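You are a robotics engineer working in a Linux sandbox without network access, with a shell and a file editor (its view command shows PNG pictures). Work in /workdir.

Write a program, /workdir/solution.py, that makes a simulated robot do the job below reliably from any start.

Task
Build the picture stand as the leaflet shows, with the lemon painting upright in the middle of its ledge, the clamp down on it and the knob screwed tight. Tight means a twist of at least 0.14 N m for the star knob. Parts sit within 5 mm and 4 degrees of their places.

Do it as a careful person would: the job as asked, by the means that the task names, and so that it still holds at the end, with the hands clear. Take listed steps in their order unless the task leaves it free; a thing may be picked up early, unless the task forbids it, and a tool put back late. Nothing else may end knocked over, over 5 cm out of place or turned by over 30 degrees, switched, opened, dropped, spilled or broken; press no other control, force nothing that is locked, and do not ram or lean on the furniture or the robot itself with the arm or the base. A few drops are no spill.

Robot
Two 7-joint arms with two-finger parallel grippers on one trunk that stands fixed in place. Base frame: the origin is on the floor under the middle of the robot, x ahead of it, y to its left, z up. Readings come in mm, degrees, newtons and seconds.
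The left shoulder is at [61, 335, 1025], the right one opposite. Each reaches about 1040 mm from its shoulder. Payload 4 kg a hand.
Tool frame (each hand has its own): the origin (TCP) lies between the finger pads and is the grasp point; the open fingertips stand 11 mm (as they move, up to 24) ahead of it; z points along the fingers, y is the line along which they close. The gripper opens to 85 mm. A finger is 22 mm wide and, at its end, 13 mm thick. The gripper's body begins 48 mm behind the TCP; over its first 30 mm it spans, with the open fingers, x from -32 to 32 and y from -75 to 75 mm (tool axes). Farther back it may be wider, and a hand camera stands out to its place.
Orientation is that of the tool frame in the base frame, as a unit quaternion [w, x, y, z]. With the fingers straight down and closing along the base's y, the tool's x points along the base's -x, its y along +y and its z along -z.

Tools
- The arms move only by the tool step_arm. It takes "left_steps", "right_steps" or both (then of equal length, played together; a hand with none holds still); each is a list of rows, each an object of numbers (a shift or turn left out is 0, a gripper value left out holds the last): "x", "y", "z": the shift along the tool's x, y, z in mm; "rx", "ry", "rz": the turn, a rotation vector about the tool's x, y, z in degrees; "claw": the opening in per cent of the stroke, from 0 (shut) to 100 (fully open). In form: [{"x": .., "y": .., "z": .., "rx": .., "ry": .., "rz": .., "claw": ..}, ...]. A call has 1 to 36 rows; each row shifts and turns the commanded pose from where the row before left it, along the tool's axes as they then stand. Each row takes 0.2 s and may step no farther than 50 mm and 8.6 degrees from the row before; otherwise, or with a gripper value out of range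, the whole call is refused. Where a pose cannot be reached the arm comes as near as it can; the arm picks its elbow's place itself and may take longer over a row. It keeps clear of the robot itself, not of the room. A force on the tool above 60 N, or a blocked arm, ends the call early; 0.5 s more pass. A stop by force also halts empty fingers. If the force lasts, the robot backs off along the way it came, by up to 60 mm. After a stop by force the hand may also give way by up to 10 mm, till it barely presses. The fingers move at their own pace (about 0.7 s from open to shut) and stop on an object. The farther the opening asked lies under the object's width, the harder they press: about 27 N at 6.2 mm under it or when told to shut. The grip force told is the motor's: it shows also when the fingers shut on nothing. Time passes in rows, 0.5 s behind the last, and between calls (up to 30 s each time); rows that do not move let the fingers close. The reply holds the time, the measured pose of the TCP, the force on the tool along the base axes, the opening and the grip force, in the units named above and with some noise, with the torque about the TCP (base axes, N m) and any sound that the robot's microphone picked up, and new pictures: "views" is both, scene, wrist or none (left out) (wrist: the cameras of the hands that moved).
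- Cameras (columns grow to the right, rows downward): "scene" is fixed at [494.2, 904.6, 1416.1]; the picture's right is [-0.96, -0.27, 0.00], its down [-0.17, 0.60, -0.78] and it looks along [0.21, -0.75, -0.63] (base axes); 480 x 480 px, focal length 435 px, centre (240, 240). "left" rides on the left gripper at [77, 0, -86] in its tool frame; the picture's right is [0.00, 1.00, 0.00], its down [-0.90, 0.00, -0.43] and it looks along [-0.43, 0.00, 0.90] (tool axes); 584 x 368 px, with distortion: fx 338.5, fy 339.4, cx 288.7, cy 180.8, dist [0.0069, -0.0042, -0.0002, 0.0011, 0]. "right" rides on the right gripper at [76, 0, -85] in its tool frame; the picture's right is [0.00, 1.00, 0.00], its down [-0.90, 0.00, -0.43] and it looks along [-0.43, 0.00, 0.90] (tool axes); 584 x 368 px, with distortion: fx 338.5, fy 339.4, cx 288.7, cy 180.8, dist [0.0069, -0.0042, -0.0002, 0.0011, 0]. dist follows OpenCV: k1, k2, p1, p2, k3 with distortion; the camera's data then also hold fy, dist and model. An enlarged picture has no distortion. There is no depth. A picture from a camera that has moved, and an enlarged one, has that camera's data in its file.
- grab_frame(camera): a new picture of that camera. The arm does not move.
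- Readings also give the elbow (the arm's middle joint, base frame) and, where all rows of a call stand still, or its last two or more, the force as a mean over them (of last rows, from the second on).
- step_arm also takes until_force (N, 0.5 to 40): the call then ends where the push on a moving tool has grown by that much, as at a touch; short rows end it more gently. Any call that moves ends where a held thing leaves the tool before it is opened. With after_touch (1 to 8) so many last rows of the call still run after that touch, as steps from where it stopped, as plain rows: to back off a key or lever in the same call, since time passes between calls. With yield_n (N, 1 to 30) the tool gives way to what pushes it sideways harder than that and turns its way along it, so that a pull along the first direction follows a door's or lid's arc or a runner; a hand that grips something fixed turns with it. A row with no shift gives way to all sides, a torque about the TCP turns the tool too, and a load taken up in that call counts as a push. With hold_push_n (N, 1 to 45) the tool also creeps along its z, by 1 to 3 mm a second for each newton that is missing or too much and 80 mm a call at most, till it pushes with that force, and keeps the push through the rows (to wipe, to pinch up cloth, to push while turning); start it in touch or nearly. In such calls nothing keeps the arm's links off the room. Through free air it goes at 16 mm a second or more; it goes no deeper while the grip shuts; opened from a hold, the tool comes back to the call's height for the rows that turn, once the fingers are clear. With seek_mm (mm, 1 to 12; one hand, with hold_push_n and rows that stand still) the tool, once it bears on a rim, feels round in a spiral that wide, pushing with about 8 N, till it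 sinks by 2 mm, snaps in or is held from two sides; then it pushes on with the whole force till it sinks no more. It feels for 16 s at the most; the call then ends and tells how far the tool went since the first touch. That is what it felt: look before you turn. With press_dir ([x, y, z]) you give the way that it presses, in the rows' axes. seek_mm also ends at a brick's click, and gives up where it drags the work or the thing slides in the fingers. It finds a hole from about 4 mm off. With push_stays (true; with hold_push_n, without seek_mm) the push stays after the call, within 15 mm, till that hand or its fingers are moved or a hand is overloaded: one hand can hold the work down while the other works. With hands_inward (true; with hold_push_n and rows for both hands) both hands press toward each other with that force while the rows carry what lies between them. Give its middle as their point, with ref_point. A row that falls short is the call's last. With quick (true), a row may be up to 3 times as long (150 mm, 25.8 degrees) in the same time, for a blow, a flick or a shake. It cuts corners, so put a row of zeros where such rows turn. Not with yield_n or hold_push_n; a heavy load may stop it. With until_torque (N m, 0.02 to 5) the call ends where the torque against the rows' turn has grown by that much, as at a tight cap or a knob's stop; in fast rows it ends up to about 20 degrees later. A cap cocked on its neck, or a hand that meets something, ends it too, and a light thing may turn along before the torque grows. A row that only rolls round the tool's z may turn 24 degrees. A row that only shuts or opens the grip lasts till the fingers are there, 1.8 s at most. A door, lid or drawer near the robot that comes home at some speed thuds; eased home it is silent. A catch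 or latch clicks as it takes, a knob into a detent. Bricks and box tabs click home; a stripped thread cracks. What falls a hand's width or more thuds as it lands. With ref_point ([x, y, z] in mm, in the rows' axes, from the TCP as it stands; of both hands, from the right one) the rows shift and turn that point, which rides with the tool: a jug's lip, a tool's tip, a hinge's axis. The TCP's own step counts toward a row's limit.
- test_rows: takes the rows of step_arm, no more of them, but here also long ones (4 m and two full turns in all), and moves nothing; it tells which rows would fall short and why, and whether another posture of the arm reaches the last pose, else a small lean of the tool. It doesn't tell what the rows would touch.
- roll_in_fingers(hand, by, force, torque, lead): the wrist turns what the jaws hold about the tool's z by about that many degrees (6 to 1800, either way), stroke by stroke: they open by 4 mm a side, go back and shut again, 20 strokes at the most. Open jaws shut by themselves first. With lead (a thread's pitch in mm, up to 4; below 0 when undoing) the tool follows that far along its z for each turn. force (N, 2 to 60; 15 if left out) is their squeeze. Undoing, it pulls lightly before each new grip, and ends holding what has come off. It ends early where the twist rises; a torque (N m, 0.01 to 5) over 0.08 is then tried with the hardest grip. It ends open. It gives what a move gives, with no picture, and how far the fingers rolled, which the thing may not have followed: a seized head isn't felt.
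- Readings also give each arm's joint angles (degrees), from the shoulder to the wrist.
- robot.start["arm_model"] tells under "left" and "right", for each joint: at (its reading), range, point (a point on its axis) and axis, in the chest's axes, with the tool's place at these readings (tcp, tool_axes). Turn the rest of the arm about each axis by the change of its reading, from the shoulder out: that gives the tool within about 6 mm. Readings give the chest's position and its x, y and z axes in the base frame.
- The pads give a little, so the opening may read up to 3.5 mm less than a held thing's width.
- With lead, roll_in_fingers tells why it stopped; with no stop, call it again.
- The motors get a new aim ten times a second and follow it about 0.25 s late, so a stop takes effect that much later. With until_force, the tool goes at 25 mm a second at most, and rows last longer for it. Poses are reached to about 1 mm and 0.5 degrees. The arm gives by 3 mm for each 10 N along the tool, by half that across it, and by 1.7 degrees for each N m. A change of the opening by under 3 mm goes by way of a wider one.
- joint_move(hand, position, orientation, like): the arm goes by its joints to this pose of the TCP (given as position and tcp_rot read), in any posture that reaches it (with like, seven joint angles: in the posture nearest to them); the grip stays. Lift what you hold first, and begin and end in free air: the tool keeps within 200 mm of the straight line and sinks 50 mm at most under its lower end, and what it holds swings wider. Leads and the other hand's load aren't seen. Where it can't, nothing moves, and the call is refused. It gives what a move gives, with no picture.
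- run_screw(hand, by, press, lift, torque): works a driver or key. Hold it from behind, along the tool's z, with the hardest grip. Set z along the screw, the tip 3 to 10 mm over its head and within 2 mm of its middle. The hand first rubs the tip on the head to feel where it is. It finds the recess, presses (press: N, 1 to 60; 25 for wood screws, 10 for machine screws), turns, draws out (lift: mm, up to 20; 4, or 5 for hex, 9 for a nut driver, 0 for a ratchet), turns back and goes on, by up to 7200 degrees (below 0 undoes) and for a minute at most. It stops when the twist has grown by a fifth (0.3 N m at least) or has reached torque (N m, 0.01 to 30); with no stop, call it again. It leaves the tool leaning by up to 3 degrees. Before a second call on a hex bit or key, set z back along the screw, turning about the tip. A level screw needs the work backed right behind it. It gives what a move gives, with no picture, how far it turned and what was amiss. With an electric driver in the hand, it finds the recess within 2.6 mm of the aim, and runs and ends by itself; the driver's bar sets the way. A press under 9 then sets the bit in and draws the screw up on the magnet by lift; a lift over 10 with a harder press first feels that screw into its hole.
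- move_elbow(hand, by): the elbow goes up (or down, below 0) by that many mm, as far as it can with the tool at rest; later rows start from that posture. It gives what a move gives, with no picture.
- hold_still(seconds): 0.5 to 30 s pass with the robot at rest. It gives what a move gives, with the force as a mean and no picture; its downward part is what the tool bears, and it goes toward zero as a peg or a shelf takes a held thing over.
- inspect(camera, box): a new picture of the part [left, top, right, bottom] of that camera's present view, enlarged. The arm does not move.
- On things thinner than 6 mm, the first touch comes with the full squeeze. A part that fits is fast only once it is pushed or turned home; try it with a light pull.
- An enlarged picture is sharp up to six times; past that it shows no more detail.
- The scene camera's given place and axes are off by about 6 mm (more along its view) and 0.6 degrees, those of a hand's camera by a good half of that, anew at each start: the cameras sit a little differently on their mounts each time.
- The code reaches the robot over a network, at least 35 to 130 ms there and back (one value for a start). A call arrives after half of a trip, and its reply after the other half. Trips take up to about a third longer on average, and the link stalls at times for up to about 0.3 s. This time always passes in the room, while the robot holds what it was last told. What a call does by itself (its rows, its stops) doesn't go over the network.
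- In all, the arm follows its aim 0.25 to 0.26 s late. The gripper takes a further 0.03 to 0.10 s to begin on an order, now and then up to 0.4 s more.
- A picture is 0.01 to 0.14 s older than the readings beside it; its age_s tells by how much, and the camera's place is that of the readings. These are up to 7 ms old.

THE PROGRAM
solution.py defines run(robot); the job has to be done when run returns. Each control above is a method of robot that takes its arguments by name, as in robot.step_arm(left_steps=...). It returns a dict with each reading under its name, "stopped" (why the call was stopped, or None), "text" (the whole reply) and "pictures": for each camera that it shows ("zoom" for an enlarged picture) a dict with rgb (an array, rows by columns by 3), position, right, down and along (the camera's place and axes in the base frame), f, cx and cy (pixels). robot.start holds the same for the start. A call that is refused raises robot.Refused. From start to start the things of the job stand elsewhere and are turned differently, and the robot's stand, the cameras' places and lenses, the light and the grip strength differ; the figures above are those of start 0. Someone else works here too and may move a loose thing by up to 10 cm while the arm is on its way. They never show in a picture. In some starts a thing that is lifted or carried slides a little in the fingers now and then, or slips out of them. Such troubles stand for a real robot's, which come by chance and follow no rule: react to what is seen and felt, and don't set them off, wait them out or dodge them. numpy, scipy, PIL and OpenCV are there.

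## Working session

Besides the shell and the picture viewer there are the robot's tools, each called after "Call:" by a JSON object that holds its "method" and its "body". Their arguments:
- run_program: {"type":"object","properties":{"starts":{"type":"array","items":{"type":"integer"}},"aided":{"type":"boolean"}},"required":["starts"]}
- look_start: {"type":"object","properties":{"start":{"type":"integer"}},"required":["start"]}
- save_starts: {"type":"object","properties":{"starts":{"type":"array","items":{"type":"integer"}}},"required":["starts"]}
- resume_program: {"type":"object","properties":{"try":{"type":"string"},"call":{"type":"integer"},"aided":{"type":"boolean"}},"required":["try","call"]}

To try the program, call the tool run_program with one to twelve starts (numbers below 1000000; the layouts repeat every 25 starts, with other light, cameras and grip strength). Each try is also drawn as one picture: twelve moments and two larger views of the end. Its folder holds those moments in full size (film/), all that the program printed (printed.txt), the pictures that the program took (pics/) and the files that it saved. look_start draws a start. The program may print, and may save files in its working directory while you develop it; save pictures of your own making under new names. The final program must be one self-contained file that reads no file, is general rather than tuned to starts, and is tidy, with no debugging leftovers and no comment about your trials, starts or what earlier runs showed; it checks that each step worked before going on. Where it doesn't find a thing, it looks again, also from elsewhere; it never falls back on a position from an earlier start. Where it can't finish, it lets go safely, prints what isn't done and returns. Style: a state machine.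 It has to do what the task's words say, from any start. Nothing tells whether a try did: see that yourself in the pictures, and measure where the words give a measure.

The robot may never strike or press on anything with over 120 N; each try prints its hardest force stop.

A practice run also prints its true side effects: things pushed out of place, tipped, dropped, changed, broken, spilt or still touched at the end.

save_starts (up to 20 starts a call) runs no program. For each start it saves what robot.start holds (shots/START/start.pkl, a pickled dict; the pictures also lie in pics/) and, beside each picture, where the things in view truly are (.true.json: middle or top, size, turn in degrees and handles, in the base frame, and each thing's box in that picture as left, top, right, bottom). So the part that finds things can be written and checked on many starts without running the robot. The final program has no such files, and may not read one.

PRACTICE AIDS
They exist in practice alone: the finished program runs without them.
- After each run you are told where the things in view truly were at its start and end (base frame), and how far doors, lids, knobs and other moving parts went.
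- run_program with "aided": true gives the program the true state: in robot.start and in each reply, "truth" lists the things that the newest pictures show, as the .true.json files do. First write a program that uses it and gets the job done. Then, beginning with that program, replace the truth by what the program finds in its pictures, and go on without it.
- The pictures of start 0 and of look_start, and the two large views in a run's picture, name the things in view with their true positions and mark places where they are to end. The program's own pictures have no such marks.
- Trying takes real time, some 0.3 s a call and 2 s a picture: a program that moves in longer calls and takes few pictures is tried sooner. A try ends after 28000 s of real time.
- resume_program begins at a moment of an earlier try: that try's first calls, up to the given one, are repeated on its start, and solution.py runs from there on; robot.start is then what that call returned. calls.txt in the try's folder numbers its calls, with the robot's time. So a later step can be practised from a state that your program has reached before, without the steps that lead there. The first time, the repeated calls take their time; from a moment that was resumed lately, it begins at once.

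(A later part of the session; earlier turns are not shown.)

```bash
cd /workdir/runs; cut -c1-230 019_start8/printed.txt | head -220; ls 019_start8 | grep -v jpg | head -80
```

```text
[0] t=0 cpu=4 survey
table -0.35407290383735285 0.31464055762740323 [ 2.    1.27 -3.59  0.4   0.12 -0.08  1.27  1.95 -1.94 -0.25 -0.27 -0.28 -0.  ]
    base [0.83]
    painting [0.61]
    ledge [0.84]
    mast [0.84, 0.77]
    rail [0.9]
    right post [0.78, 0.78, 0.7, 0.64, 0.61]
    left post [0.78, 0.7, 0.61]
    clamp [0.68]
    knob [0.69, 0.4]
    block [0.67]
[33] t=76 cpu=29 search
[33] t=76 cpu=29 choose_site
site [630.  47.] -90 646 []
site [612.  47.] -90 652 []
site [625.  51.] -83 636 []
site [645.  51.] -87 636 []
site [618.  39.] -97 650 []
[33] t=76 cpu=55 choose_move
[33] t=76 cpu=55 take base right cost 8 w 52 grasp [  5. -28.  38.] [-0.5 -0.2 -0.8] [645.  51.]
    [36] confirm base 1141 0.1 0.07 [ 2.2  1.  -0.  -0.   0.  -0.5]
Trouble: the base is no longer where it was
[36] t=118 cpu=56 recover
[38] t=120 cpu=56 search
    [48] confirm mast 1512 0.86 0.78 [ 0.2  0.   0.6  0.  -0.   0. ]
    [48] confirm right post 416 0.8 0.65 [ 0.9 -0.   0.8 -0.  -0.2  0. ]
    [48] confirm left post 1131 0.86 0.61 [ 0.3  0.   0.7  0.  -0.1  0. ]
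    [48] confirm ledge 449 0.79 0.79 [0.3 0.4 0.  0.  0.  0.1]
    [48] confirm rail 176 0.7 0.67 [ 0.5 -1.5 -0.   0.   0.   0.8]
    [48] confirm painting 732 0.77 0.73 [ 0.4  0.6 -0.   0.  -0.  -0. ]
    [48] confirm clamp 0 0.0 0.0 [0. 0. 0. 0. 0. 0.]
    [48] confirm knob 0 0.0 0.0 [0. 0. 0. 0. 0. 0.]
    [48] confirm block 0 0.0 0.0 [0. 0. 0. 0. 0. 0.]
    base [0.85]
[48] t=141 cpu=58 choose_move
[48] t=141 cpu=59 take base right cost 10 w 52 grasp [  5. -28.  38.] [-0.5 -0.2 -0.8] [645.  51.]
    [53] confirm base 1128 0.78 0.74 [ 0.8 -0.4 -0.   0.   0.  -0. ]
    [55] confirm base 803 0.71 0.68 [ 0.   0.1 -0.   0.   0.  -0. ]
    [57] confirm base 503 0.59 0.23 [-1.1  0.1 -0.   0.   0.  -0.2]
Trouble: the base is no longer where it was
[57] t=160 cpu=59 recover
[59] t=166 cpu=59 search
    [70] confirm mast 1142 0.79 0.74 [ 0.3 -0.  -0.  -0.   0.   0. ]
    [70] confirm right post 155 0.81 0.67 [-0.5  0.  -0.5 -0.   0.3  0. ]
    [70] confirm left post 680 0.86 0.62 [-0.1 -0.   0.1 -0.   0.1  0. ]
    [70] confirm ledge 1628 0.79 0.78 [-0.3 -0.3 -0.  -0.   0.  -0. ]
    [70] confirm rail 321 0.72 0.71 [-1.   0.1  0.   0.  -0.  -0.4]
    [70] confirm painting 508 0.75 0.67 [ 0.3 -0.6 -0.   0.  -0.  -0.5]
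    [70] confirm clamp 0 0.0 0.0 [0. 0. 0. 0. 0. 0.]
    [70] confirm knob 522 0.56 0.53 [-0.2 -0.2 -0.  -0.   0.   1.2]
    [70] confirm block 392 0.62 0.59 [-0.6  0.   0.  -0.  -0.   0.4]
    base [0.81]
[70] t=187 cpu=62 choose_move
[70] t=187 cpu=62 take base right cost 10 w 52 grasp [  5. -28.  38.] [-0.5 -0.2 -0.8] [645.  51.]
    [75] confirm base 1123 0.78 0.74 [ 0.9  0.1 -0.   0.   0.  -0. ]
    [77] confirm base 820 0.72 0.7 [ 0.   0.1 -0.   0.   0.   0. ]
    [79] confirm base 519 0.62 0.6 [ 0.1 -0.  -0.   0.   0.  -0.3]
[83] t=212 cpu=63 carry
   [88 joint_move] REFUSED it found no way there; nothing moved
[91] t=239 cpu=65 set_down
    [104] confirm base 2853 0.59 0.54 [-0.7 -0.1 -0.   0.   0.   0.1]
[104] t=256 cpu=65 search
[104] t=256 cpu=65 choose_move
[104] t=256 cpu=66 take mast left cost 28 w 28 grasp [  0. -18.  55.] [0. 1. 0.] fits
    [107] confirm mast 312 0.92 0.9 [-0.9  0.   0.4  0.   0.  -0. ]
    [109] confirm mast 309 0.9 0.88 [-0.   0.  -0.1  0.  -0.  -0. ]
    [111] confirm mast 312 0.86 0.86 [-0.1  0.  -0.2  0.   0.  -0. ]
   [114 step_arm] STOP stopped in row 8 (left hand): the held thing left the tool; the commanded pose is now the measured one
Trouble: the mast did not come up
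[114] t=275 cpu=66 recover
[117] t=281 cpu=66 search
    [127] confirm base 3932 0.71 0.7 [-0.2 -0.1 -0.   0.  -0.   0.1]
    [127] confirm right post 1133 0.79 0.53 [-0.6  0.   0.1  0.  -0.1  0. ]
    [127] confirm left post 958 0.83 0.57 [-0.4  0.  -0.6  0.   0.   0. ]
    [127] confirm ledge 0 0.0 0.0 [0. 0. 0. 0. 0. 0.]
    [127] confirm rail 1154 0.81 0.77 [ 0.8  1.3 -0.   0.   0.  -0.4]
    [127] confirm painting 0 0.0 0.0 [0. 0. 0. 0. 0. 0.]
    [127] confirm clamp 0 0.0 0.0 [0. 0. 0. 0. 0. 0.]
    [127] confirm knob 0 0.0 0.0 [0. 0. 0. 0. 0. 0.]
    [127] confirm block 0 0.0 0.0 [0. 0. 0. 0. 0. 0.]
    mast [0.87, 0.76]
[127] t=300 cpu=69 choose_move
[127] t=300 cpu=69 take mast left cost 25 w 28 grasp [  0. -18.  55.] [0. 1. 0.] fits
    [130] confirm mast 309 0.92 0.89 [0.  0.  1.3 0.  0.  0. ]
    [132] confirm mast 312 0.89 0.85 [-0.1  0.   0.2  0.  -0.  -0. ]
    [134] confirm mast 315 0.85 0.84 [-0.2  0.  -0.5  0.   0.  -0. ]
[138] t=321 cpu=69 carry
    [141] base 0.63 [-0.5 0.2 -0.2]
[143] t=336 cpu=70 insert
    [147] base 0.67 [0.4 0. 0. ]; HELD mast 632 0.62 0.60 d[-0.2 -0. -0.2 -0. -0.1 0. ] at[ 0.3 -0. 59.6 0.  0.  0. ]
    [152] base 0.68 [ 0. -0. -0.]; HELD mast 690 0.63 0.62 d[-0.1 -0.  0.2 -0.1 -0.1 0.1] at[ 0.2 0.1 36.6 -0.1 0.1 -0. ]
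    at mast 0.4 False [0.2 2.1 5.8]
    [158] base 0.70 [0.2 0.2 0. ]; HELD mast 533 0.57 0.54 d[ 0. -0. -0.3 -0.1 -0.1 -0. ] at[ 0.5 -0.2 0.4 0.1 -0.  0.1]
    [164] base 0.73 [-0.1 0.2 0.1]; mast 613 0.63 0.54 [-0.2 -0.2 0.4 -0.9 0.1 0.4]
    seated mast 0.5 1.0
[164] t=358 cpu=72 choose_move
[164] t=358 cpu=72 take right post left cost 19 w 20 grasp [  0. -19.  85.] [0. 1. 0.] fits
    [169] confirm right post 391 0.79 0.64 [ 0.   0.  -0.2  0.  -0.  -0. ]
    [171] confirm right post 388 0.77 0.7 [ 0.  0.  0.  0.  0. -0.]
    [173] confirm right post 305 0.69 0.67 [ 0.   0.   0.2 -0.  -0.  -0. ]
[176] t=383 cpu=74 carry
    [179] base 0.68 [-1. -0.5 -0.1]; mast 474 0.55 0.55 [-0.2 0.2 0.4 -0.9 0.1 0.4]
[182] t=397 cpu=75 insert
    [186] base 0.67 [0.5 0.3 0. ]; mast 745 0.64 0.58 [ 0.1 0.3 0.4 -0.5 0.4 0.4]; HELD right post 651 0.75 0.72 d[-0.9 -0.  1.5 -0.1 -0.1 -0. ] at[ 0.5 1.5 59.3 -0.1 -0. -0.2]
    [191] base 0.68 [-0. -0. -0.]; mast 649 0.66 0.58 [ 0.3 0.2 0.4 -0.4 0.3 0.4]; HELD right post 699 0.73 0.70 d[ 0.1 -0. -0.1 -0.2 0. -0. ] at[-0.9 0.1 37.1 0.1 0.1 0.1]
    at right post 26.0 True [ 0.2  0.1 -0.8]
    [201] base 0.69 [-0.1 -0.2 -0. ]; mast 647 0.65 0.58 [ 0.5 0.2 0.4 -0.4 0.3 0.4]; HELD right post 703 0.72 0.69 d[ 0. -0.  0.1 -0.1 0.1 -0. ] at[-0.1 -0.8 35.4 -0.2 -0.3 0. ]
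    at right post 0.6 False [-1.2  0.7  5.2]
    [208] base 0.68 [-0.1 0.1 -0. ]; mast 577 0.70 0.62 [ 0.5 -0.3 0.4 -0.6 0.2 0.5]; HELD right post 671 0.65 0.61 d[ 0.2 0.  0.2 0.  0. -0.3] at[ 1.2 0.4 0.8 0.1 -0.2 0.1]
    [214] base 0.73 [0. 0.1 0. ]; right post 759 0.66 0.62 [ 0.8 0.4 1. -0.3 -0.1 0.1]
    seated right post 1.3 0.3
[214] t=431 cpu=78 choose_move
[214] t=431 cpu=78 take left post left cost 40 w 20 grasp [  0. -20.  95.] [0.  1.  0.3] fits
    [218] confirm left post 425 0.78 0.7 [-0.1  0.   0.2  0.  -0.  -0. ]
    [220] confirm left post 369 0.83 0.72 [ 0.1  0.  -0.  -0.   0.  -0. ]
    [222] confirm left post 296 0.71 0.7 [-0.1  0.   0.2 -0.   0.  -0. ]
[225] t=452 cpu=79 carry
    [228] base 0.54 [-0.6 1.5 0.2]; right post 395 0.59 0.59 [ 0.7 0.6 1. -0.6 -0.5 0.1]
[230] t=467 cpu=80 insert
    [234] base 0.49 [ 0.3 0.9 -0.1]; right post 395 0.61 0.61 [ 0.6 0.7 1.2 -0.7 -0.6 0.1]; HELD left post 763 0.60 0.52 d[-0.7 -0.  1.1 -0.2 0.6 -0.2] at[ 0.8 -0.2 59.4 0.4 -0.2 -0.1]
    [241] base 0.50 [ 0.1 -0.4 0. ]; right post 395 0.62 0.62 [ 0.5 0.7 1.4 -0.8 -0.7 0.1]; HELD left post 751 0.56 0.46 d[ 0.5 -0.  0.3 -0. -0.4 0. ] at[-0.7 0.2 36.6 -0.4 0.3 -0. ]
    at left post 28.0 True [ 0.  -0.4 -0.3]
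    [251] base 0.50 [-0.1 0.1 0. ]; right post 395 0.62 0.57 [ 0.4 0.8 1.6 -0.9 -0.7 0.1]; HELD left post 747 0.56 0.47 d[-0.2 -0. -0.2 -0.  0. -0. ] at[-0.  0.3 36.6 -0.1 -0.1 -0.1]
    at left post 26.7 True [-1.2 -1.2  1.2]
    [258] base 0.50 [ 0.2 -0.1 -0. ]; right post 395 0.62 0.58 [ 0.3 0.8 1.8 -1.1 -0.8 0.1]; HELD left post 733 0.56 0.45 d[ 0.1 -0.  0.1 -0.1 0.3 -0.1] at[-0.3 -0.8 35.6 0.6 0.1 -0. ]
    at left post 28.5 True [0.1 0.1 1.9]
    [268] base 0.50 [-0.3 0.2 0. ]; right post 398 0.62 0.56 [ 0.3 0.9 2. -1.2 -0.8 0.1]; HELD left post 750 0.55 0.45 d[-0. -0.  0. -0.1 -0.1 -0. ] at[ 0.2 1.4 36.6 -0. -0.1 -0.1]
    at left post 28.3 True [-0.3  0.2  0.9]
    [277] base 0.50 [ 0.1 -0. -0. ]; right post 398 0.63 0.56 [ 0.2 1.  2.2 -1.4 -0.9 0.1]; HELD left post 743 0.54 0.44 d[ 0. -0. -0.1 -0.1 0. -0.1] at[ 1.5 0.8 36.6 0.2 -0.1 -0. ]
    at left post 27.4 True [ 0.4 -0.3  0.9]
    [285] base 0.50 [-0.4 0.  0.1]; right post 398 0.65 0.60 [ 0.2 1.1 2.4 -1.5 -0.9 0.1]; HELD left post 750 0.56 0.45 d[-0.1 0.  0.1 -0.2 -0.  0. ] at[-0.8 1.1 36.2 0.2 -0. -0.1]
    at left post 28.1 True [ 0.  -0.3  0.6]
    [294] base 0.50 [ 0.4 -0.1 -0.1]; right post 398 0.65 0.59 [ 0.1 1.2 2.5 -1.7 -1.  0.1]; HELD left post 741 0.56 0.46 d[ 0.1 -0. -0.1 -0.1 0.2 -0.1] at[-0.3 0. 37. -0.1 -0.1 0.9]
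    at left post 0.4 True [-1.8 -1.2  3.1]
    [300] base 0.52 [-0.2 -0.6 0. ]; right post 400 0.64 0.56 [-0.1 1.2 2.7 -2. -1.1 0.1]; HELD left post 620 0.57 0.45 d[-0.9 -0. -0.3 -0. -0.7 -0.1] at[ 1.4 -1.3 -0.6 -1. -0.3 0.3]
    [306] base 0.64 [ 1.1 -1. -0.1]; left post 793 0.59 0.51 [-0.1 -0.9 -0.9 -1.2 -0.7 0.3]
    seated left post 1.2 1.5
[306] t=596 cpu=132 choose_move
[306] t=596 cpu=143 take ledge left cost 15 w 52 grasp [ 0.  3. 33.] [ 0.  -0.5 -0.9] [616. 334.]
    [313] confirm ledge 782 0.79 0.77 [ 0.2 -0.1 -0.  -0.  -0.   0. ]
    [315] confirm ledge 869 0.72 0.69 [ 0.  -0.2 -0.  -0.   0.  -0.1]
    [317] confirm ledge 782 0.73 0.68 [ 0.  -0.2 -0.  -0.   0.   0. ]
[321] t=640 cpu=144 carry
   [324 joint_move] REFUSED it found no way there; nothing moved
   [325 joint_move] REFUSED it found no way there; nothing moved
[334] t=704 cpu=162 set_down
    [348] confirm ledge 1282 0.76 0.71 [ 0.6 -0.1  0.   0.   0.   0.2]
[348] t=722 cpu=163 search
[348] t=722 cpu=163 choose_move
[348] t=722 cpu=163 take ledge left cost 17 w 52 grasp [ 0. -6. 36.] [ 0.   0.7 -0.7] fits
    [352] confirm ledge 857 0.6 0.59 [ 0.   0.  -0.   0.   0.  -0.1]
    [354] confirm ledge 672 0.68 0.48 [ 0.5 -0.9 -0.   0.   0.   0.2]
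    [356] confirm ledge 413 0.56 0.48 [-0.5  0.4 -0.   0.   0.  -0.2]
[360] t=744 cpu=164 carry
    [366] base 0.73 [ 0.4 -0.9 -0.1]; mast 619 0.16 0.04 [-2.7 2.7 0.4 -1.1 -0.5 0.5]; right post 466 0.22 0.16 [-0.1 -0.3 2.8 -1.4 -1.1 0.1]; left post 250 0.35 0.34 [-0.1 -1.2 -0.9 -1.6 -0.6 0.3]
   [367 joint_move] STOP stopped (left hand): the held thing left the tool; the commanded pose is now the measured one
   [367] heard thud, thud
Trouble: the left arm was stopped on its way: stopped (left hand): the held thing left the tool; the commanded pose is now the measured one
[367] t=770 cpu=165 give_up
GIVE UP
calls.txt
film
film.png
pics
printed.txt
s_carry_138.pkl
s_carry_176.pkl
s_carry_225.pkl
s_carry_321.pkl
s_carry_360.pkl
s_carry_83.pkl
s_choose_move_104.pkl
s_choose_move_127.pkl
s_choose_move_164.pkl
s_choose_move_214.pkl
s_choose_move_306.pkl
s_choose_move_33.pkl
s_choose_move_348.pkl
s_choose_move_48.pkl
s_choose_move_70.pkl
s_choose_site_33.pkl
s_give_up_367.pkl
s_insert_143.pkl
s_insert_182.pkl
s_insert_230.pkl
s_recover_114.pkl
s_recover_36.pkl
s_recover_57.pkl
s_search_104.pkl
s_search_117.pkl
s_search_33.pkl
s_search_348.pkl
s_search_38.pkl
s_search_59.pkl
s_set_down_334.pkl
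s_set_down_91.pkl
s_survey_0.pkl
s_take_104.pkl
s_take_127.pkl
s_take_164.pkl
s_take_214.pkl
s_take_306.pkl
s_take_33.pkl
s_take_348.pkl
s_take_48.pkl
s_take_70.pkl
solution.py
```

```bash
cd /workdir/runs; for d in 01[0-8]_*; do echo "== $d"; grep -E "^ +at |seated|Trouble|heard" $d/printed.txt | cut -c1-110 | tr '\n' '|' | sed 's/    //g'; echo; done
```

```text
== 010_start4

== 011_start4

== 012_start4

== 013_start1
at mast 0.9 stopped in row 24 (left hand): the force on the tool changed by as much as was asked; the comm|seated mast 1.0 1.5|at right post 0.4 None [0.  1.  6.4]|seated right post 1.1 1.0|at left post 25.7 stopped in row 11 (left hand): the force on the tool changed by as much as was asked; th|at left post 0.0 stopped in row 24 (left hand): the force on the tool changed by as much as was asked; the|seated left post 1.2 1.2|raise Trouble(f"no free way for the {arm.name} arm")|<run_path>.Trouble: no free way for the right arm|
== 013_start10
raise Trouble(f"the fingers met something on their way to the {part.name}")|<run_path>.Trouble: the fingers met something on their way to the mast|
== 014_start1
Trouble: joint_move was refused: it found no way there; nothing moved|Trouble: joint_move was refused: it found no way there; nothing moved|Trouble: joint_move was refused: it found no way there; nothing moved|Trouble: joint_move was refused: it found no way there; nothing moved|Trouble: joint_move was refused: it found no way there; nothing moved|Trouble: joint_move was refused: it found no way there; nothing moved|Trouble: joint_move was refused: it found no way there; nothing moved|Trouble: joint_move was refused: it found no way there; nothing moved|Trouble: joint_move was refused: it found no way there; nothing moved|Trouble: joint_move was refused: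 it found no way there; nothing moved|Trouble: joint_move was refused: it found no way there; nothing moved|Trouble: joint_move was refused: it found no way there; nothing moved|Trouble: joint_move was refused: it found no way there; nothing moved|Trouble: joint_move was refused: it found no way there; nothing moved|
== 014_start10
at mast 26.5 True [0.3 0.7 0. ]|at mast 26.2 True [0.6 0.2 0.6]|at mast 26.1 True [ 1.4 -0.5 -0.8]|at mast 27.4 True [-0.4 -0.5  0.8]|at mast 28.6 True [0.6 0.4 0.9]|at mast 26.5 True [-0.8 -1.4  0.1]|at mast 0.3 False [-0.6  0.4  5.5]|seated mast 0.7 1.7|at right post 26.6 True [0.  0.4 0.3]|at right post 27.1 True [-0.9 -0.3  0.9]|at right post 27.1 True [1.5 0.6 0.7]|at right post 27.5 True [0.  0.4 1. ]|at right post 28.5 True [0.7 0.6 0.9]|at right post 27.4 True [ 0.1 -0.5  1.4]|at right post 24.4 True [-0.3  0.7 -2.6]|at right post 27.6 True [ 0.5 -0.4  0.3]|Trouble: the right post does not go home|at right post 27.7 True [-0.1 -0.5  1.2]|at right post 27.4 True [ 0.4 -0.9  0.5]|at right post 27.4 True [ 0.6 -0.5  1. ]|at right post 27.8 True [0.5 1.  1.3]|at right post 28.6 True [ 0.2 -0.2  1.1]|at right post 28.5 True [0.7 0.1 0.4]|at right post 26.3 True [ 0.5 -0.3 -0.1]|at right post 27.7 True [ 1.9 -0.3  1.8]|Trouble: the right post does not go home|at right post 27.5 True [0.4 0.1 0.8]|at right post 27.4 True [ 0.8 -0.7  0.4]|at right post 27.5 True [0.6 0.7 1.3]|at right post 28.6 True [ 0.3 -0.6  0.6]|at right post 28.1 True [-0.1  0.6 -0.6]|at right post 28.3 True [ 0.3 -0.3  0.2]|at right post 26.5 True [-0.7  0.2  0.7]|at right post 27.6 True [0.3 0.4 0.6]|Trouble: the right post does not go home|at right post 27.4 True [ 0.7 -0.4  0.8]|at right post 28.2 True [ 1.3 -0.7  0.4]|at right post 27.2 True [ 0.  -0.4  0.5]|at right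 post 27.8 True [-0.8  1.1  1.4]|at right post 28.4 True [-0.5 -1.3  0.4]|at right post 28.2 True [0.9 0.  0.6]|at right post 26.9 True [ 0.8 -0.4  0. ]|at right post 28.7 True [-0.5  1.2  0.9]|Trouble: the right post does not go home|at right post 27.5 True [ 0.3 -0.2  0.6]|at right post 27.3 True [0.8 0.6 0.5]|at right post 27.6 True [ 0.  -0.2  1.5]|at right post 27.6 True [-1.1  1.1  1.3]|at right post 28.3 True [-0.8 -0.1  0.7]|at right post 27.3 True [ 1.1 -0.8  0. ]|at right post 26.6 True [ 0.  -0.4  0.5]|at right post 28.6 True [0.3 0.  0.8]|Trouble: the right post does not go home|at right post 27.3 True [0.3 0.3 0.7]|at right post 27.5 True [ 0.1 -0.4  1.2]|at right post 27.2 True [0.9 0.4 0.1]|at right post 27.3 True [ 1.3 -0.7 -0.2]|at right post 28.3 True [ 0.3 -0.3  0.6]|at right post 28.3 True [0.4 0.1 2.1]|at right post 26.4 True [-0.7 -0.2  0.1]|at right post 27.7 True [-0.2  0.5  0.6]|Trouble: the right post does not go home|at right post 27.2 True [0.1 0.  1.2]|at right post 28.5 True [-0.2  0.   0.8]|at right post 27.6 True [1.1 0.  1.2]|at right post 28.4 True [-0.2  0.7  0.9]|at right post 28.1 True [ 0.5 -0.3  0.9]|at right post 27.5 True [-0.2 -1.6  1.6]|at right post 27.0 True [ 1.6 -0.6 -0.7]|at right post 27.6 True [-0.3 -0.5  0.6]|Trouble: the right post does not go home|at right post 27.7 True [0.5 0.4 0.7]|at right post 27.3 True [0.6 0.5 1.5]|at right post 27.2 True [0.1 0.  0.6]|at right post 27.4 True [ 0.7 -0.1  0.4]|at right post 28.5 True [ 0.6 -0.7  1.4]|at right post 28.4 True [ 0.  -0.1  1.8]|at right post 26.0 True [ 0.9 -0.9 -1.3]|at right post 27.6 True [ 0.8 -0.1  0.9]|Trouble: the right post does not go home|at right post 27.4 True [0.  0.2 0.5]|at right post 27.7 True [0.1 0.2 1.1]|at right post 27.3 True [-0.2 -0.4  0.6]|at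 right post 27.3 True [-0.4 -0.2  0.7]|at right post 28.4 True [ 0.8 -0.5  0.7]|at right post 28.3 True [-0.3 -1.2  0.2]|at right post 27.3 True [0.5 0.  0. ]|at right post 27.6 True [0.3 0.2 0.3]|Trouble: the right post does not go home|at right post 27.4 True [0.7 0.3 0.3]|at right post 27.7 True [0.5 0.2 0.2]|at right post 27.3 True [ 1.3 -0.4 -0.4]|at right post 28.5 True [-0.3  0.1  0.4]|at right post 28.3 True [0.4 0.9 1. ]|at right post 27.2 True [ 0.6 -0.5  0.9]|at right post 26.3 True [0.7 0.2 1.3]|at right post 27.7 True [0.4 0.5 1.1]|Trouble: the right post does not go home|at right post 27.1 True [0.5 0.1 0.8]|at right post 27.5 True [-0.1 -0.4  0.8]|at right post 28.4 True [ 0.2 -0.8  0.5]|at right post 28.0 True [0.2 0.8 0.2]|at right post 28.5 True [-0.6  0.6  0.4]|at right post 27.4 True [0.2 0.3 0.3]|at right post 26.5 True [-0.2  0.  -0.3]|at right post 27.8 True [-1.  -0.1  2.2]|Trouble: the right post does not go home|at right post 27.5 True [0.2 0.  0.2]|at right post 27.6 True [ 0.7 -0.2  0.2]|at right post 27.5 True [0.6 0.3 1.6]|at right post 27.7 True [0.  0.9 1. ]|at right post 28.6 True [ 0.4 -0.8  0.2]|at right post 27.4 True [0.6 0.2 0.5]|at right post 26.6 True [ 1.2 -0.7  1.2]|at right post 27.6 True [0.7 0.4 0. ]|Trouble: the right post does not go home|at right post 27.6 True [ 0.7 -0.5  0.7]|at right post 27.5 True [0.7 0.5 0.6]|at right post 27.7 True [0.5 0.2 0.8]|at right post 27.4 True [ 0.3  0.1 -0.8]|at right post 27.4 True [ 1.1 -0.1 -0.7]|at right post 27.3 True [1.  0.2 1. ]|at right post 26.0 True [ 0.8 -0.4 -2.1]|at right post 27.4 True [ 1.2 -0.9  0. ]|Trouble: the right post does not go home|at right post 28.1 True [ 0.4 -0.1 -0.2]|at right post 27.6 True [-0.3  0.3  0.5]|at right post 27.6 True [0.  0.7 0.4]|at right post 28.4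 True [0.  0.7 0.6]|at right post 27.4 True [-0.2  0.4  0.9]|at right post 27.3 True [-0.3 -0.1  0.5]|at right post 26.2 True [ 1.7 -1.2 -2. ]|at right post 27.7 True [0.1 0.  0.1]|Trouble: the right post does not go home|
== 015_start1

== 016_start10
at right post 25.2 True [ 0.2 -0.1 -0.9]|at right post 0.4 True [1.  0.2 0.7]|seated right post 1.0 0.9|at left post 0.7 False [-1.3 -0.4  6.6]|seated left post 1.3 1.0|at ledge 0.2 False [-4.   1.4  5.4]|seated ledge 0.7 0.2|at rail 29.4 False [ 0.8  0.3 -0.4]|at rail 0.4 False [0.5 0.1 4.3]|seated rail 2.5 0.3|at painting 0.4 False [ 1.6 -1.1  4.2]|seated painting 1.1 2.1|at clamp 0.3 True [ 0.3 -0.2  0.5]|seated clamp 3.5 1.3|
== 017_start10

== 018_start10
```

```bash
cd /workdir/runs; cut -c1-260 016_start10/printed.txt | sed -n 40,140p; ls 016_start10 | grep -v -E "jpg|pkl"; ls 016_start10/pics | wc -l
```

```text
[270] t=477 cpu=27 take rail right cost 35 w 28 grasp [-55.   0.  24.] [ 0.9  0.  -0.5] fits
    [276] confirm rail 662 0.82 0.81 [ 0.4 -0.3 -0.   0.  -0.   0.1]
    [278] confirm rail 628 0.77 0.69 [-0.  -0.3 -0.   0.  -0.  -0. ]
    [280] confirm rail 526 0.76 0.74 [ 0.3  0.1 -0.   0.  -0.  -0. ]
[284] t=505 cpu=28 carry
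    [287] base 0.78 [ 0.3 -0.7 -0. ]; ledge 367 0.63 0.47 [-0.4 0.  0.  0. -0.3 -0.1]
[293] t=544 cpu=37 insert
    [297] base 0.79 [-0.4 -0.2 -0. ]; ledge 364 0.62 0.49 [-0.3 -0.2 -0.  0.1 -0.6 -0.1]; HELD rail 1187 0.77 0.71 d[-0.5 0.  1.1 0.1 0.1 -0. ] at[ -0.9  1.2 158.  -0.1 -0.2  0.1]
    [301] base 0.79 [ 0.  0.1 -0. ]; ledge 385 0.64 0.54 [-0.1 -0.3 -0.  0.1 -0.8 -0.2]; HELD rail 1308 0.63 0.61 d[ 0.6 0. -0.5 0.1 -0.1 0.2] at[ 1.  6.4 136.5 -1.7  0.  0.3]
    at rail 29.4 False [ 0.8  0.3 -0.4]
    [308] base 0.78 [-0.4 0.5 0. ]; ledge 477 0.64 0.56 [-0.1 0.  0.1 0.1 -0.9 -0.5]; HELD rail 1377 0.61 0.57 d[-0.6 0.  0.6 -0.1 0.3 0.1] at[ 0.8 2.5 27.6 -1.3 0.3 0.3]
    at rail 0.4 False [0.5 0.1 4.3]
    [317] base 0.76 [ 0. -0.4 -0. ]; ledge 653 0.67 0.59 [ 0.  0.2 0.3 0.1 -0.7 -0.6]; HELD rail 1400 0.53 0.49 d[-0.1 0.  0.1 -0.1 -0.1 -0.1] at[-0.8 2.4 -0.3 -0.4 -0. -0. ]
    [323] base 0.73 [-0.3 0.3 0. ]; rail 1263 0.56 0.49 [-0.4 2.5 -0.2 -0.3 -0.1 0.1]
    seated rail 2.5 0.3
[323] t=594 cpu=51 choose_move
[323] t=594 cpu=53 take painting right cost 64 w 17 grasp [ 40.   0. 170.] [-0.5  0.  -0.9] fits
    [327] confirm painting 584 0.83 0.82 [-0.2 -0.  -0.   0.  -0.  -0.2]
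    [329] confirm painting 502 0.78 0.77 [ 0.2 -0.  -0.   0.   0.  -0. ]
    [331] confirm painting 412 0.68 0.67 [ 0.1 -0.1 -0.   0.   0.   0. ]
[340] t=626 cpu=54 carry
    [343] base 0.84 [0.9 0.4 0. ]; rail 421 0.72 0.68 [-0.6 2.7 0.6 -0.3 -0.2 0.2]
[346] t=639 cpu=56 insert
    [350] base 0.87 [-0.6 -0.2 -0. ]; rail 508 0.69 0.66 [-0.6 2.6 0.2 -0.3 0.1 0.2]; HELD painting 872 0.91 0.85 d[ 0.9 0.  3. -0.1 -0.2 -0.1] at[ -0.8 -30.7 37.  -0.1  0.1  0.3]
    [355] base 0.78 [ 0.1 -0.  0. ]; rail 348 0.59 0.53 [-0.6 2.1 0.2 -0.3 0.3 0.4]; HELD painting 890 0.92 0.87 d[ 0.1 0. -0.3 0.  0.1 0.2] at[ 0.4 -3.8 31.6 -0.2 -0.1 -0.4]
    at painting 0.4 False [ 1.6 -1.1  4.2]
    [361] base 0.88 [-0.1 0.1 -0. ]; rail 322 0.74 0.62 [-0.6 2.2 -0. -0.3 0.5 0.3]; HELD painting 561 0.88 0.67 d[ 0.3 0.  0.5 -0.1 -0.1 0.1] at[-0.6 -0.6 -0.3 -0.2 0.1 -0.3]
    [367] base 0.73 [ 0.1 -0.1 -0. ]; painting 734 0.91 0.69 [-0.6 -0.8 -0.3 -2.1 0. -0.2]
    seated painting 1.1 2.1
[367] t=663 cpu=61 choose_move
[367] t=663 cpu=61 take clamp left cost 12 w 50 grasp [  0. -15.  27.] [ 0.   0.9 -0.5] fits
    [372] confirm clamp 313 0.89 0.87 [ 0.5  0.  -0.8  0.   0.4  0. ]
    [374] confirm clamp 310 0.82 0.81 [ 0.  -0.   0.1  0.   0.1 -0. ]
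    [376] confirm clamp 326 0.53 0.46 [ 0.1  0.  -0.   0.   0.   0. ]
[380] t=687 cpu=62 carry
    [383] base 0.61 [-0.9 0.2 -0.2]; painting 381 0.84 0.81 [-0.9 -0.5 -0.1 -1.8 0.1 0. ]
[385] t=701 cpu=63 insert
    [389] base 0.60 [ 0.6 0. -0.1]; painting 414 0.76 0.75 [-1. -0.1 -0.2 -1.8 0. -0.1]; HELD clamp 958 0.69 0.68 d[-0.6 0.1 0.4 0.2 -0.1 0. ] at[ -0.1  0.9 120.8  0.1 -0.3  0.4]
    [393] base 0.61 [-0.2 -0.3 -0.1]; painting 440 0.75 0.74 [-1.1 0.2 -0.3 -1.7 0.1 -0.1]; HELD clamp 927 0.67 0.62 d[-0.1 0.  0.2 -0. -0.  0.1] at[ 0.3 5.5 97.6 -1.2 0.1 0.1]
    at clamp 0.3 True [ 0.3 -0.2  0.5]
    [400] base 0.64 [ 0.2 -0.  0.1]; painting 545 0.75 0.70 [-1.1 0.6 -0.2 -1.5 -0. -0.4]; HELD clamp 931 0.68 0.64 d[0.3 0. 0.1 0. 0.1 0.1] at[-0.6 3.5 -0.4 -1.2 0.1 -0. ]
    [406] base 0.64 [0.5 0.3 0.1]; clamp 787 0.73 0.67 [-1.4 3.1 -0.7 -1.3 0.2 0.3]
    seated clamp 3.5 1.3
[406] t=729 cpu=66 choose_move
[406] t=729 cpu=66 take knob right cost 18 w 27 grasp [ 0. -0. 54.] [-0.  0. -1.] fits
    [411] confirm knob 206 0.69 0.66 [ 0.4 -0.6 -0.  -0.  -0.  -0.1]
    [413] confirm knob 227 0.6 0.55 [-0.3  0.  -0.   0.   0.   0.3]
    [415] confirm knob 239 0.54 0.51 [-0.  -0.1 -0.   0.   0.  -0. ]
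[419] t=752 cpu=67 carry
    [422] base 0.69 [-0.9 -0.1 0.1]; clamp 347 0.63 0.57 [-1.3 3. -0.5 -1.2 0.2 0.2]
[424] t=775 cpu=68 start_thread
    [428] base 0.68 [ 1.2 0.6 -0.1]; clamp 962 0.71 0.68 [-1.3 3. -0.4 -1.3 0.1 -0.1]; HELD knob 506 0.53 0.38 d[-1.6 0.  0.7 -0.  0.6 0. ] at[ 0.  0.9 32. -0.5 -0.4 0.1]
    [434] base 0.66 [-0.1 0.2 0. ]; clamp 997 0.76 0.72 [-1.1 2.9 -0.6 -1.3 0.1 -0.1]; HELD knob 524 0.58 0.48 d[ 0.1 0.1 0. -0.  0.4 -0. ] at[-0.6 0.3 4.2 -1.3 0.7 98.2]
    [440] base 0.69 [-0.1 -0.1 -0. ]; clamp 1020 0.75 0.71 [-0.9 2.9 -0.6 -1.2 0. -0.1]; HELD knob 507 0.56 0.50 d[ 0.1 0. -0. -0. -0.1 0.1] at[-1.1 -0.1 -0.8 -0.9 1.2 98.3]
    touch False -4.1 [ 0.3 -0.7 -0.6]
    [446] base 0.74 [-0.8 -0.1 0.4]; clamp 1061 0.74 0.70 [-1.  2.6 -0.7 -1.5 -0.1 0.3]; HELD knob 540 0.58 0.53 d[ 0.3 0. -0.1 -0. -0.2 0. ] at[-0.4 -0.2 -7.7 -1.2 1.2 98.3]
t: 833.7
left_position: [607.1, 199.6, 1048.4]
left_tcp_rot: [0.533, 0.74, 0.393, -0.117]
left_ft_force: [0.1, 0.5, -0.2]
left_ft_torque: [0.0, -0.03, 0.0]
left_finger_gap: 64.3
left_gripper_force: 0.0
left_joint angles: [-16.9, 35.5, 0.0, 92.5, -70.0, 76.6, -4.5]
left_elbow: [292.2, 405.8, 1366.7]
right_position: [590.5, 57.1, 1003.6]
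right_tcp_rot: [0.599, 0.231, 0.749, 0.161]
right_ft_force: [-2.7, 0.0, 0.1]
right_ft_torque: [-0.04, 0.13, -0.01]
right_finger_gap: 26.8
right_gripper_force: 37.0
right_joint angles: [55.1, 42.8, -7.2, 103.4, 108.0, 67.6, 2.7]
right_elbow: [226.7, -100.4, 1334.1]
right joints allow a turn about the tool's z of: [210.0, -170.0]
chest position: [-0.3, 0.0, 1024.9]
chest axes: [[1.0, 0.0, 0.0001], [0.0, 1.0, 0.0], [-0.0001, 0.0, 1.0]]
t: 839.8
left_position: [607.0, 199.6, 1048.4]
left_tcp_rot: [0.533, 0.74, 0.393, -0.117]
left_ft_force: [0.0, 0.7, 0.9]
left_ft_torque: [0.0, -0.01, -0.01]
left_finger_gap: 64.3
left_gripper_force: 0.0
left_joint angles: [-16.9, 35.5, 0.0, 92.5, -70.0, 76.6, -4.5]
left_elbow: [292.2, 405.8, 1366.7]
right_position: [591.2, 54.8, 1005.0]
right_tcp_rot: [-0.056, 0.78, -0.098, 0.616]
right_ft_force: [-2.1, 0.8, 2.6]
right_ft_torque: [-0.03, -0.08, -0.02]
right_finger_gap: 26.8
right_gripper_force: 37.3
right_joint angles: [43.1, 45.2, -25.3, 103.3, 112.9, 77.7, -153.2]
right_elbow: [280.9, -131.3, 1323.1]
right joints allow a turn about the tool's z of: [50.0, -330.0]
chest position: [-0.3, 0.0, 1024.9]
chest axes: [[1.0, 0.0, 0.0001], [0.0, 1.0, 0.0], [-0.0001, 0.0, 1.0]]
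    turned -7.8 [-2.1  0.8  2.6]
t: 841.2
left_position: [607.0, 199.6, 1048.4]
left_tcp_rot: [0.533, 0.74, 0.393, -0.117]
left_ft_force: [0.2, 0.7, 0.3]
calls.txt
film.png
printed.txt
solution.py
0ls: cannot access '016_start10/pics': No such file or directory
```

```bash
cd /workdir; cat mont.py; ls runs/019_start8/m251*; python3 - <<'E'
import cv2,numpy as np
ims=[cv2.imread(f'/workdir/runs/019_start8/m251_{i}.jpg') for i in range(3)]
print([i.shape for i in ims])
ims=[cv2.resize(i,(1168,736)) for i in ims]
cv2.imwrite('/tmp/m.png',np.concatenate([ims[0],ims[2]],0))
E
df -h /workdir | tail -1; nproc; free -g
```

```text
import sys
from PIL import Image, ImageDraw
def mont(files,out,cols=2,scale=1.0):
    ims=[Image.open(f).convert('RGB') for f in files]
    ims=[i.resize((int(i.width*scale),int(i.height*scale)),Image.LANCZOS) for i in ims]
    w=max(i.width for i in ims);h=max(i.height for i in ims)
    rows=(len(ims)+cols-1)//cols
    M=Image.new('RGB',(w*cols,h*rows))
    for k,i in enumerate(ims):
        ImageDraw.Draw(i).text((3,3),'/'.join(files[k].split('/')[-3::2]),fill=(255,255,0))
        M.paste(i,((k%cols)*w,(k//cols)*h))
    M.save(out)
if __name__=='__main__':
    mont(sys.argv[4:],sys.argv[1],int(sys.argv[2]),float(sys.argv[3]))
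runs/019_start8/m251_0.jpg
runs/019_start8/m251_1.jpg
runs/019_start8/m251_2.jpg
[(736, 1168, 3), (736, 1168, 3), (744, 1168, 3)]
/dev/vda        252G  2.2G   79G   3% /
2
               total        used        free      shared  buff/cache   available
Mem:               3           0           3           0           0           3
Swap:              0           0           0
```

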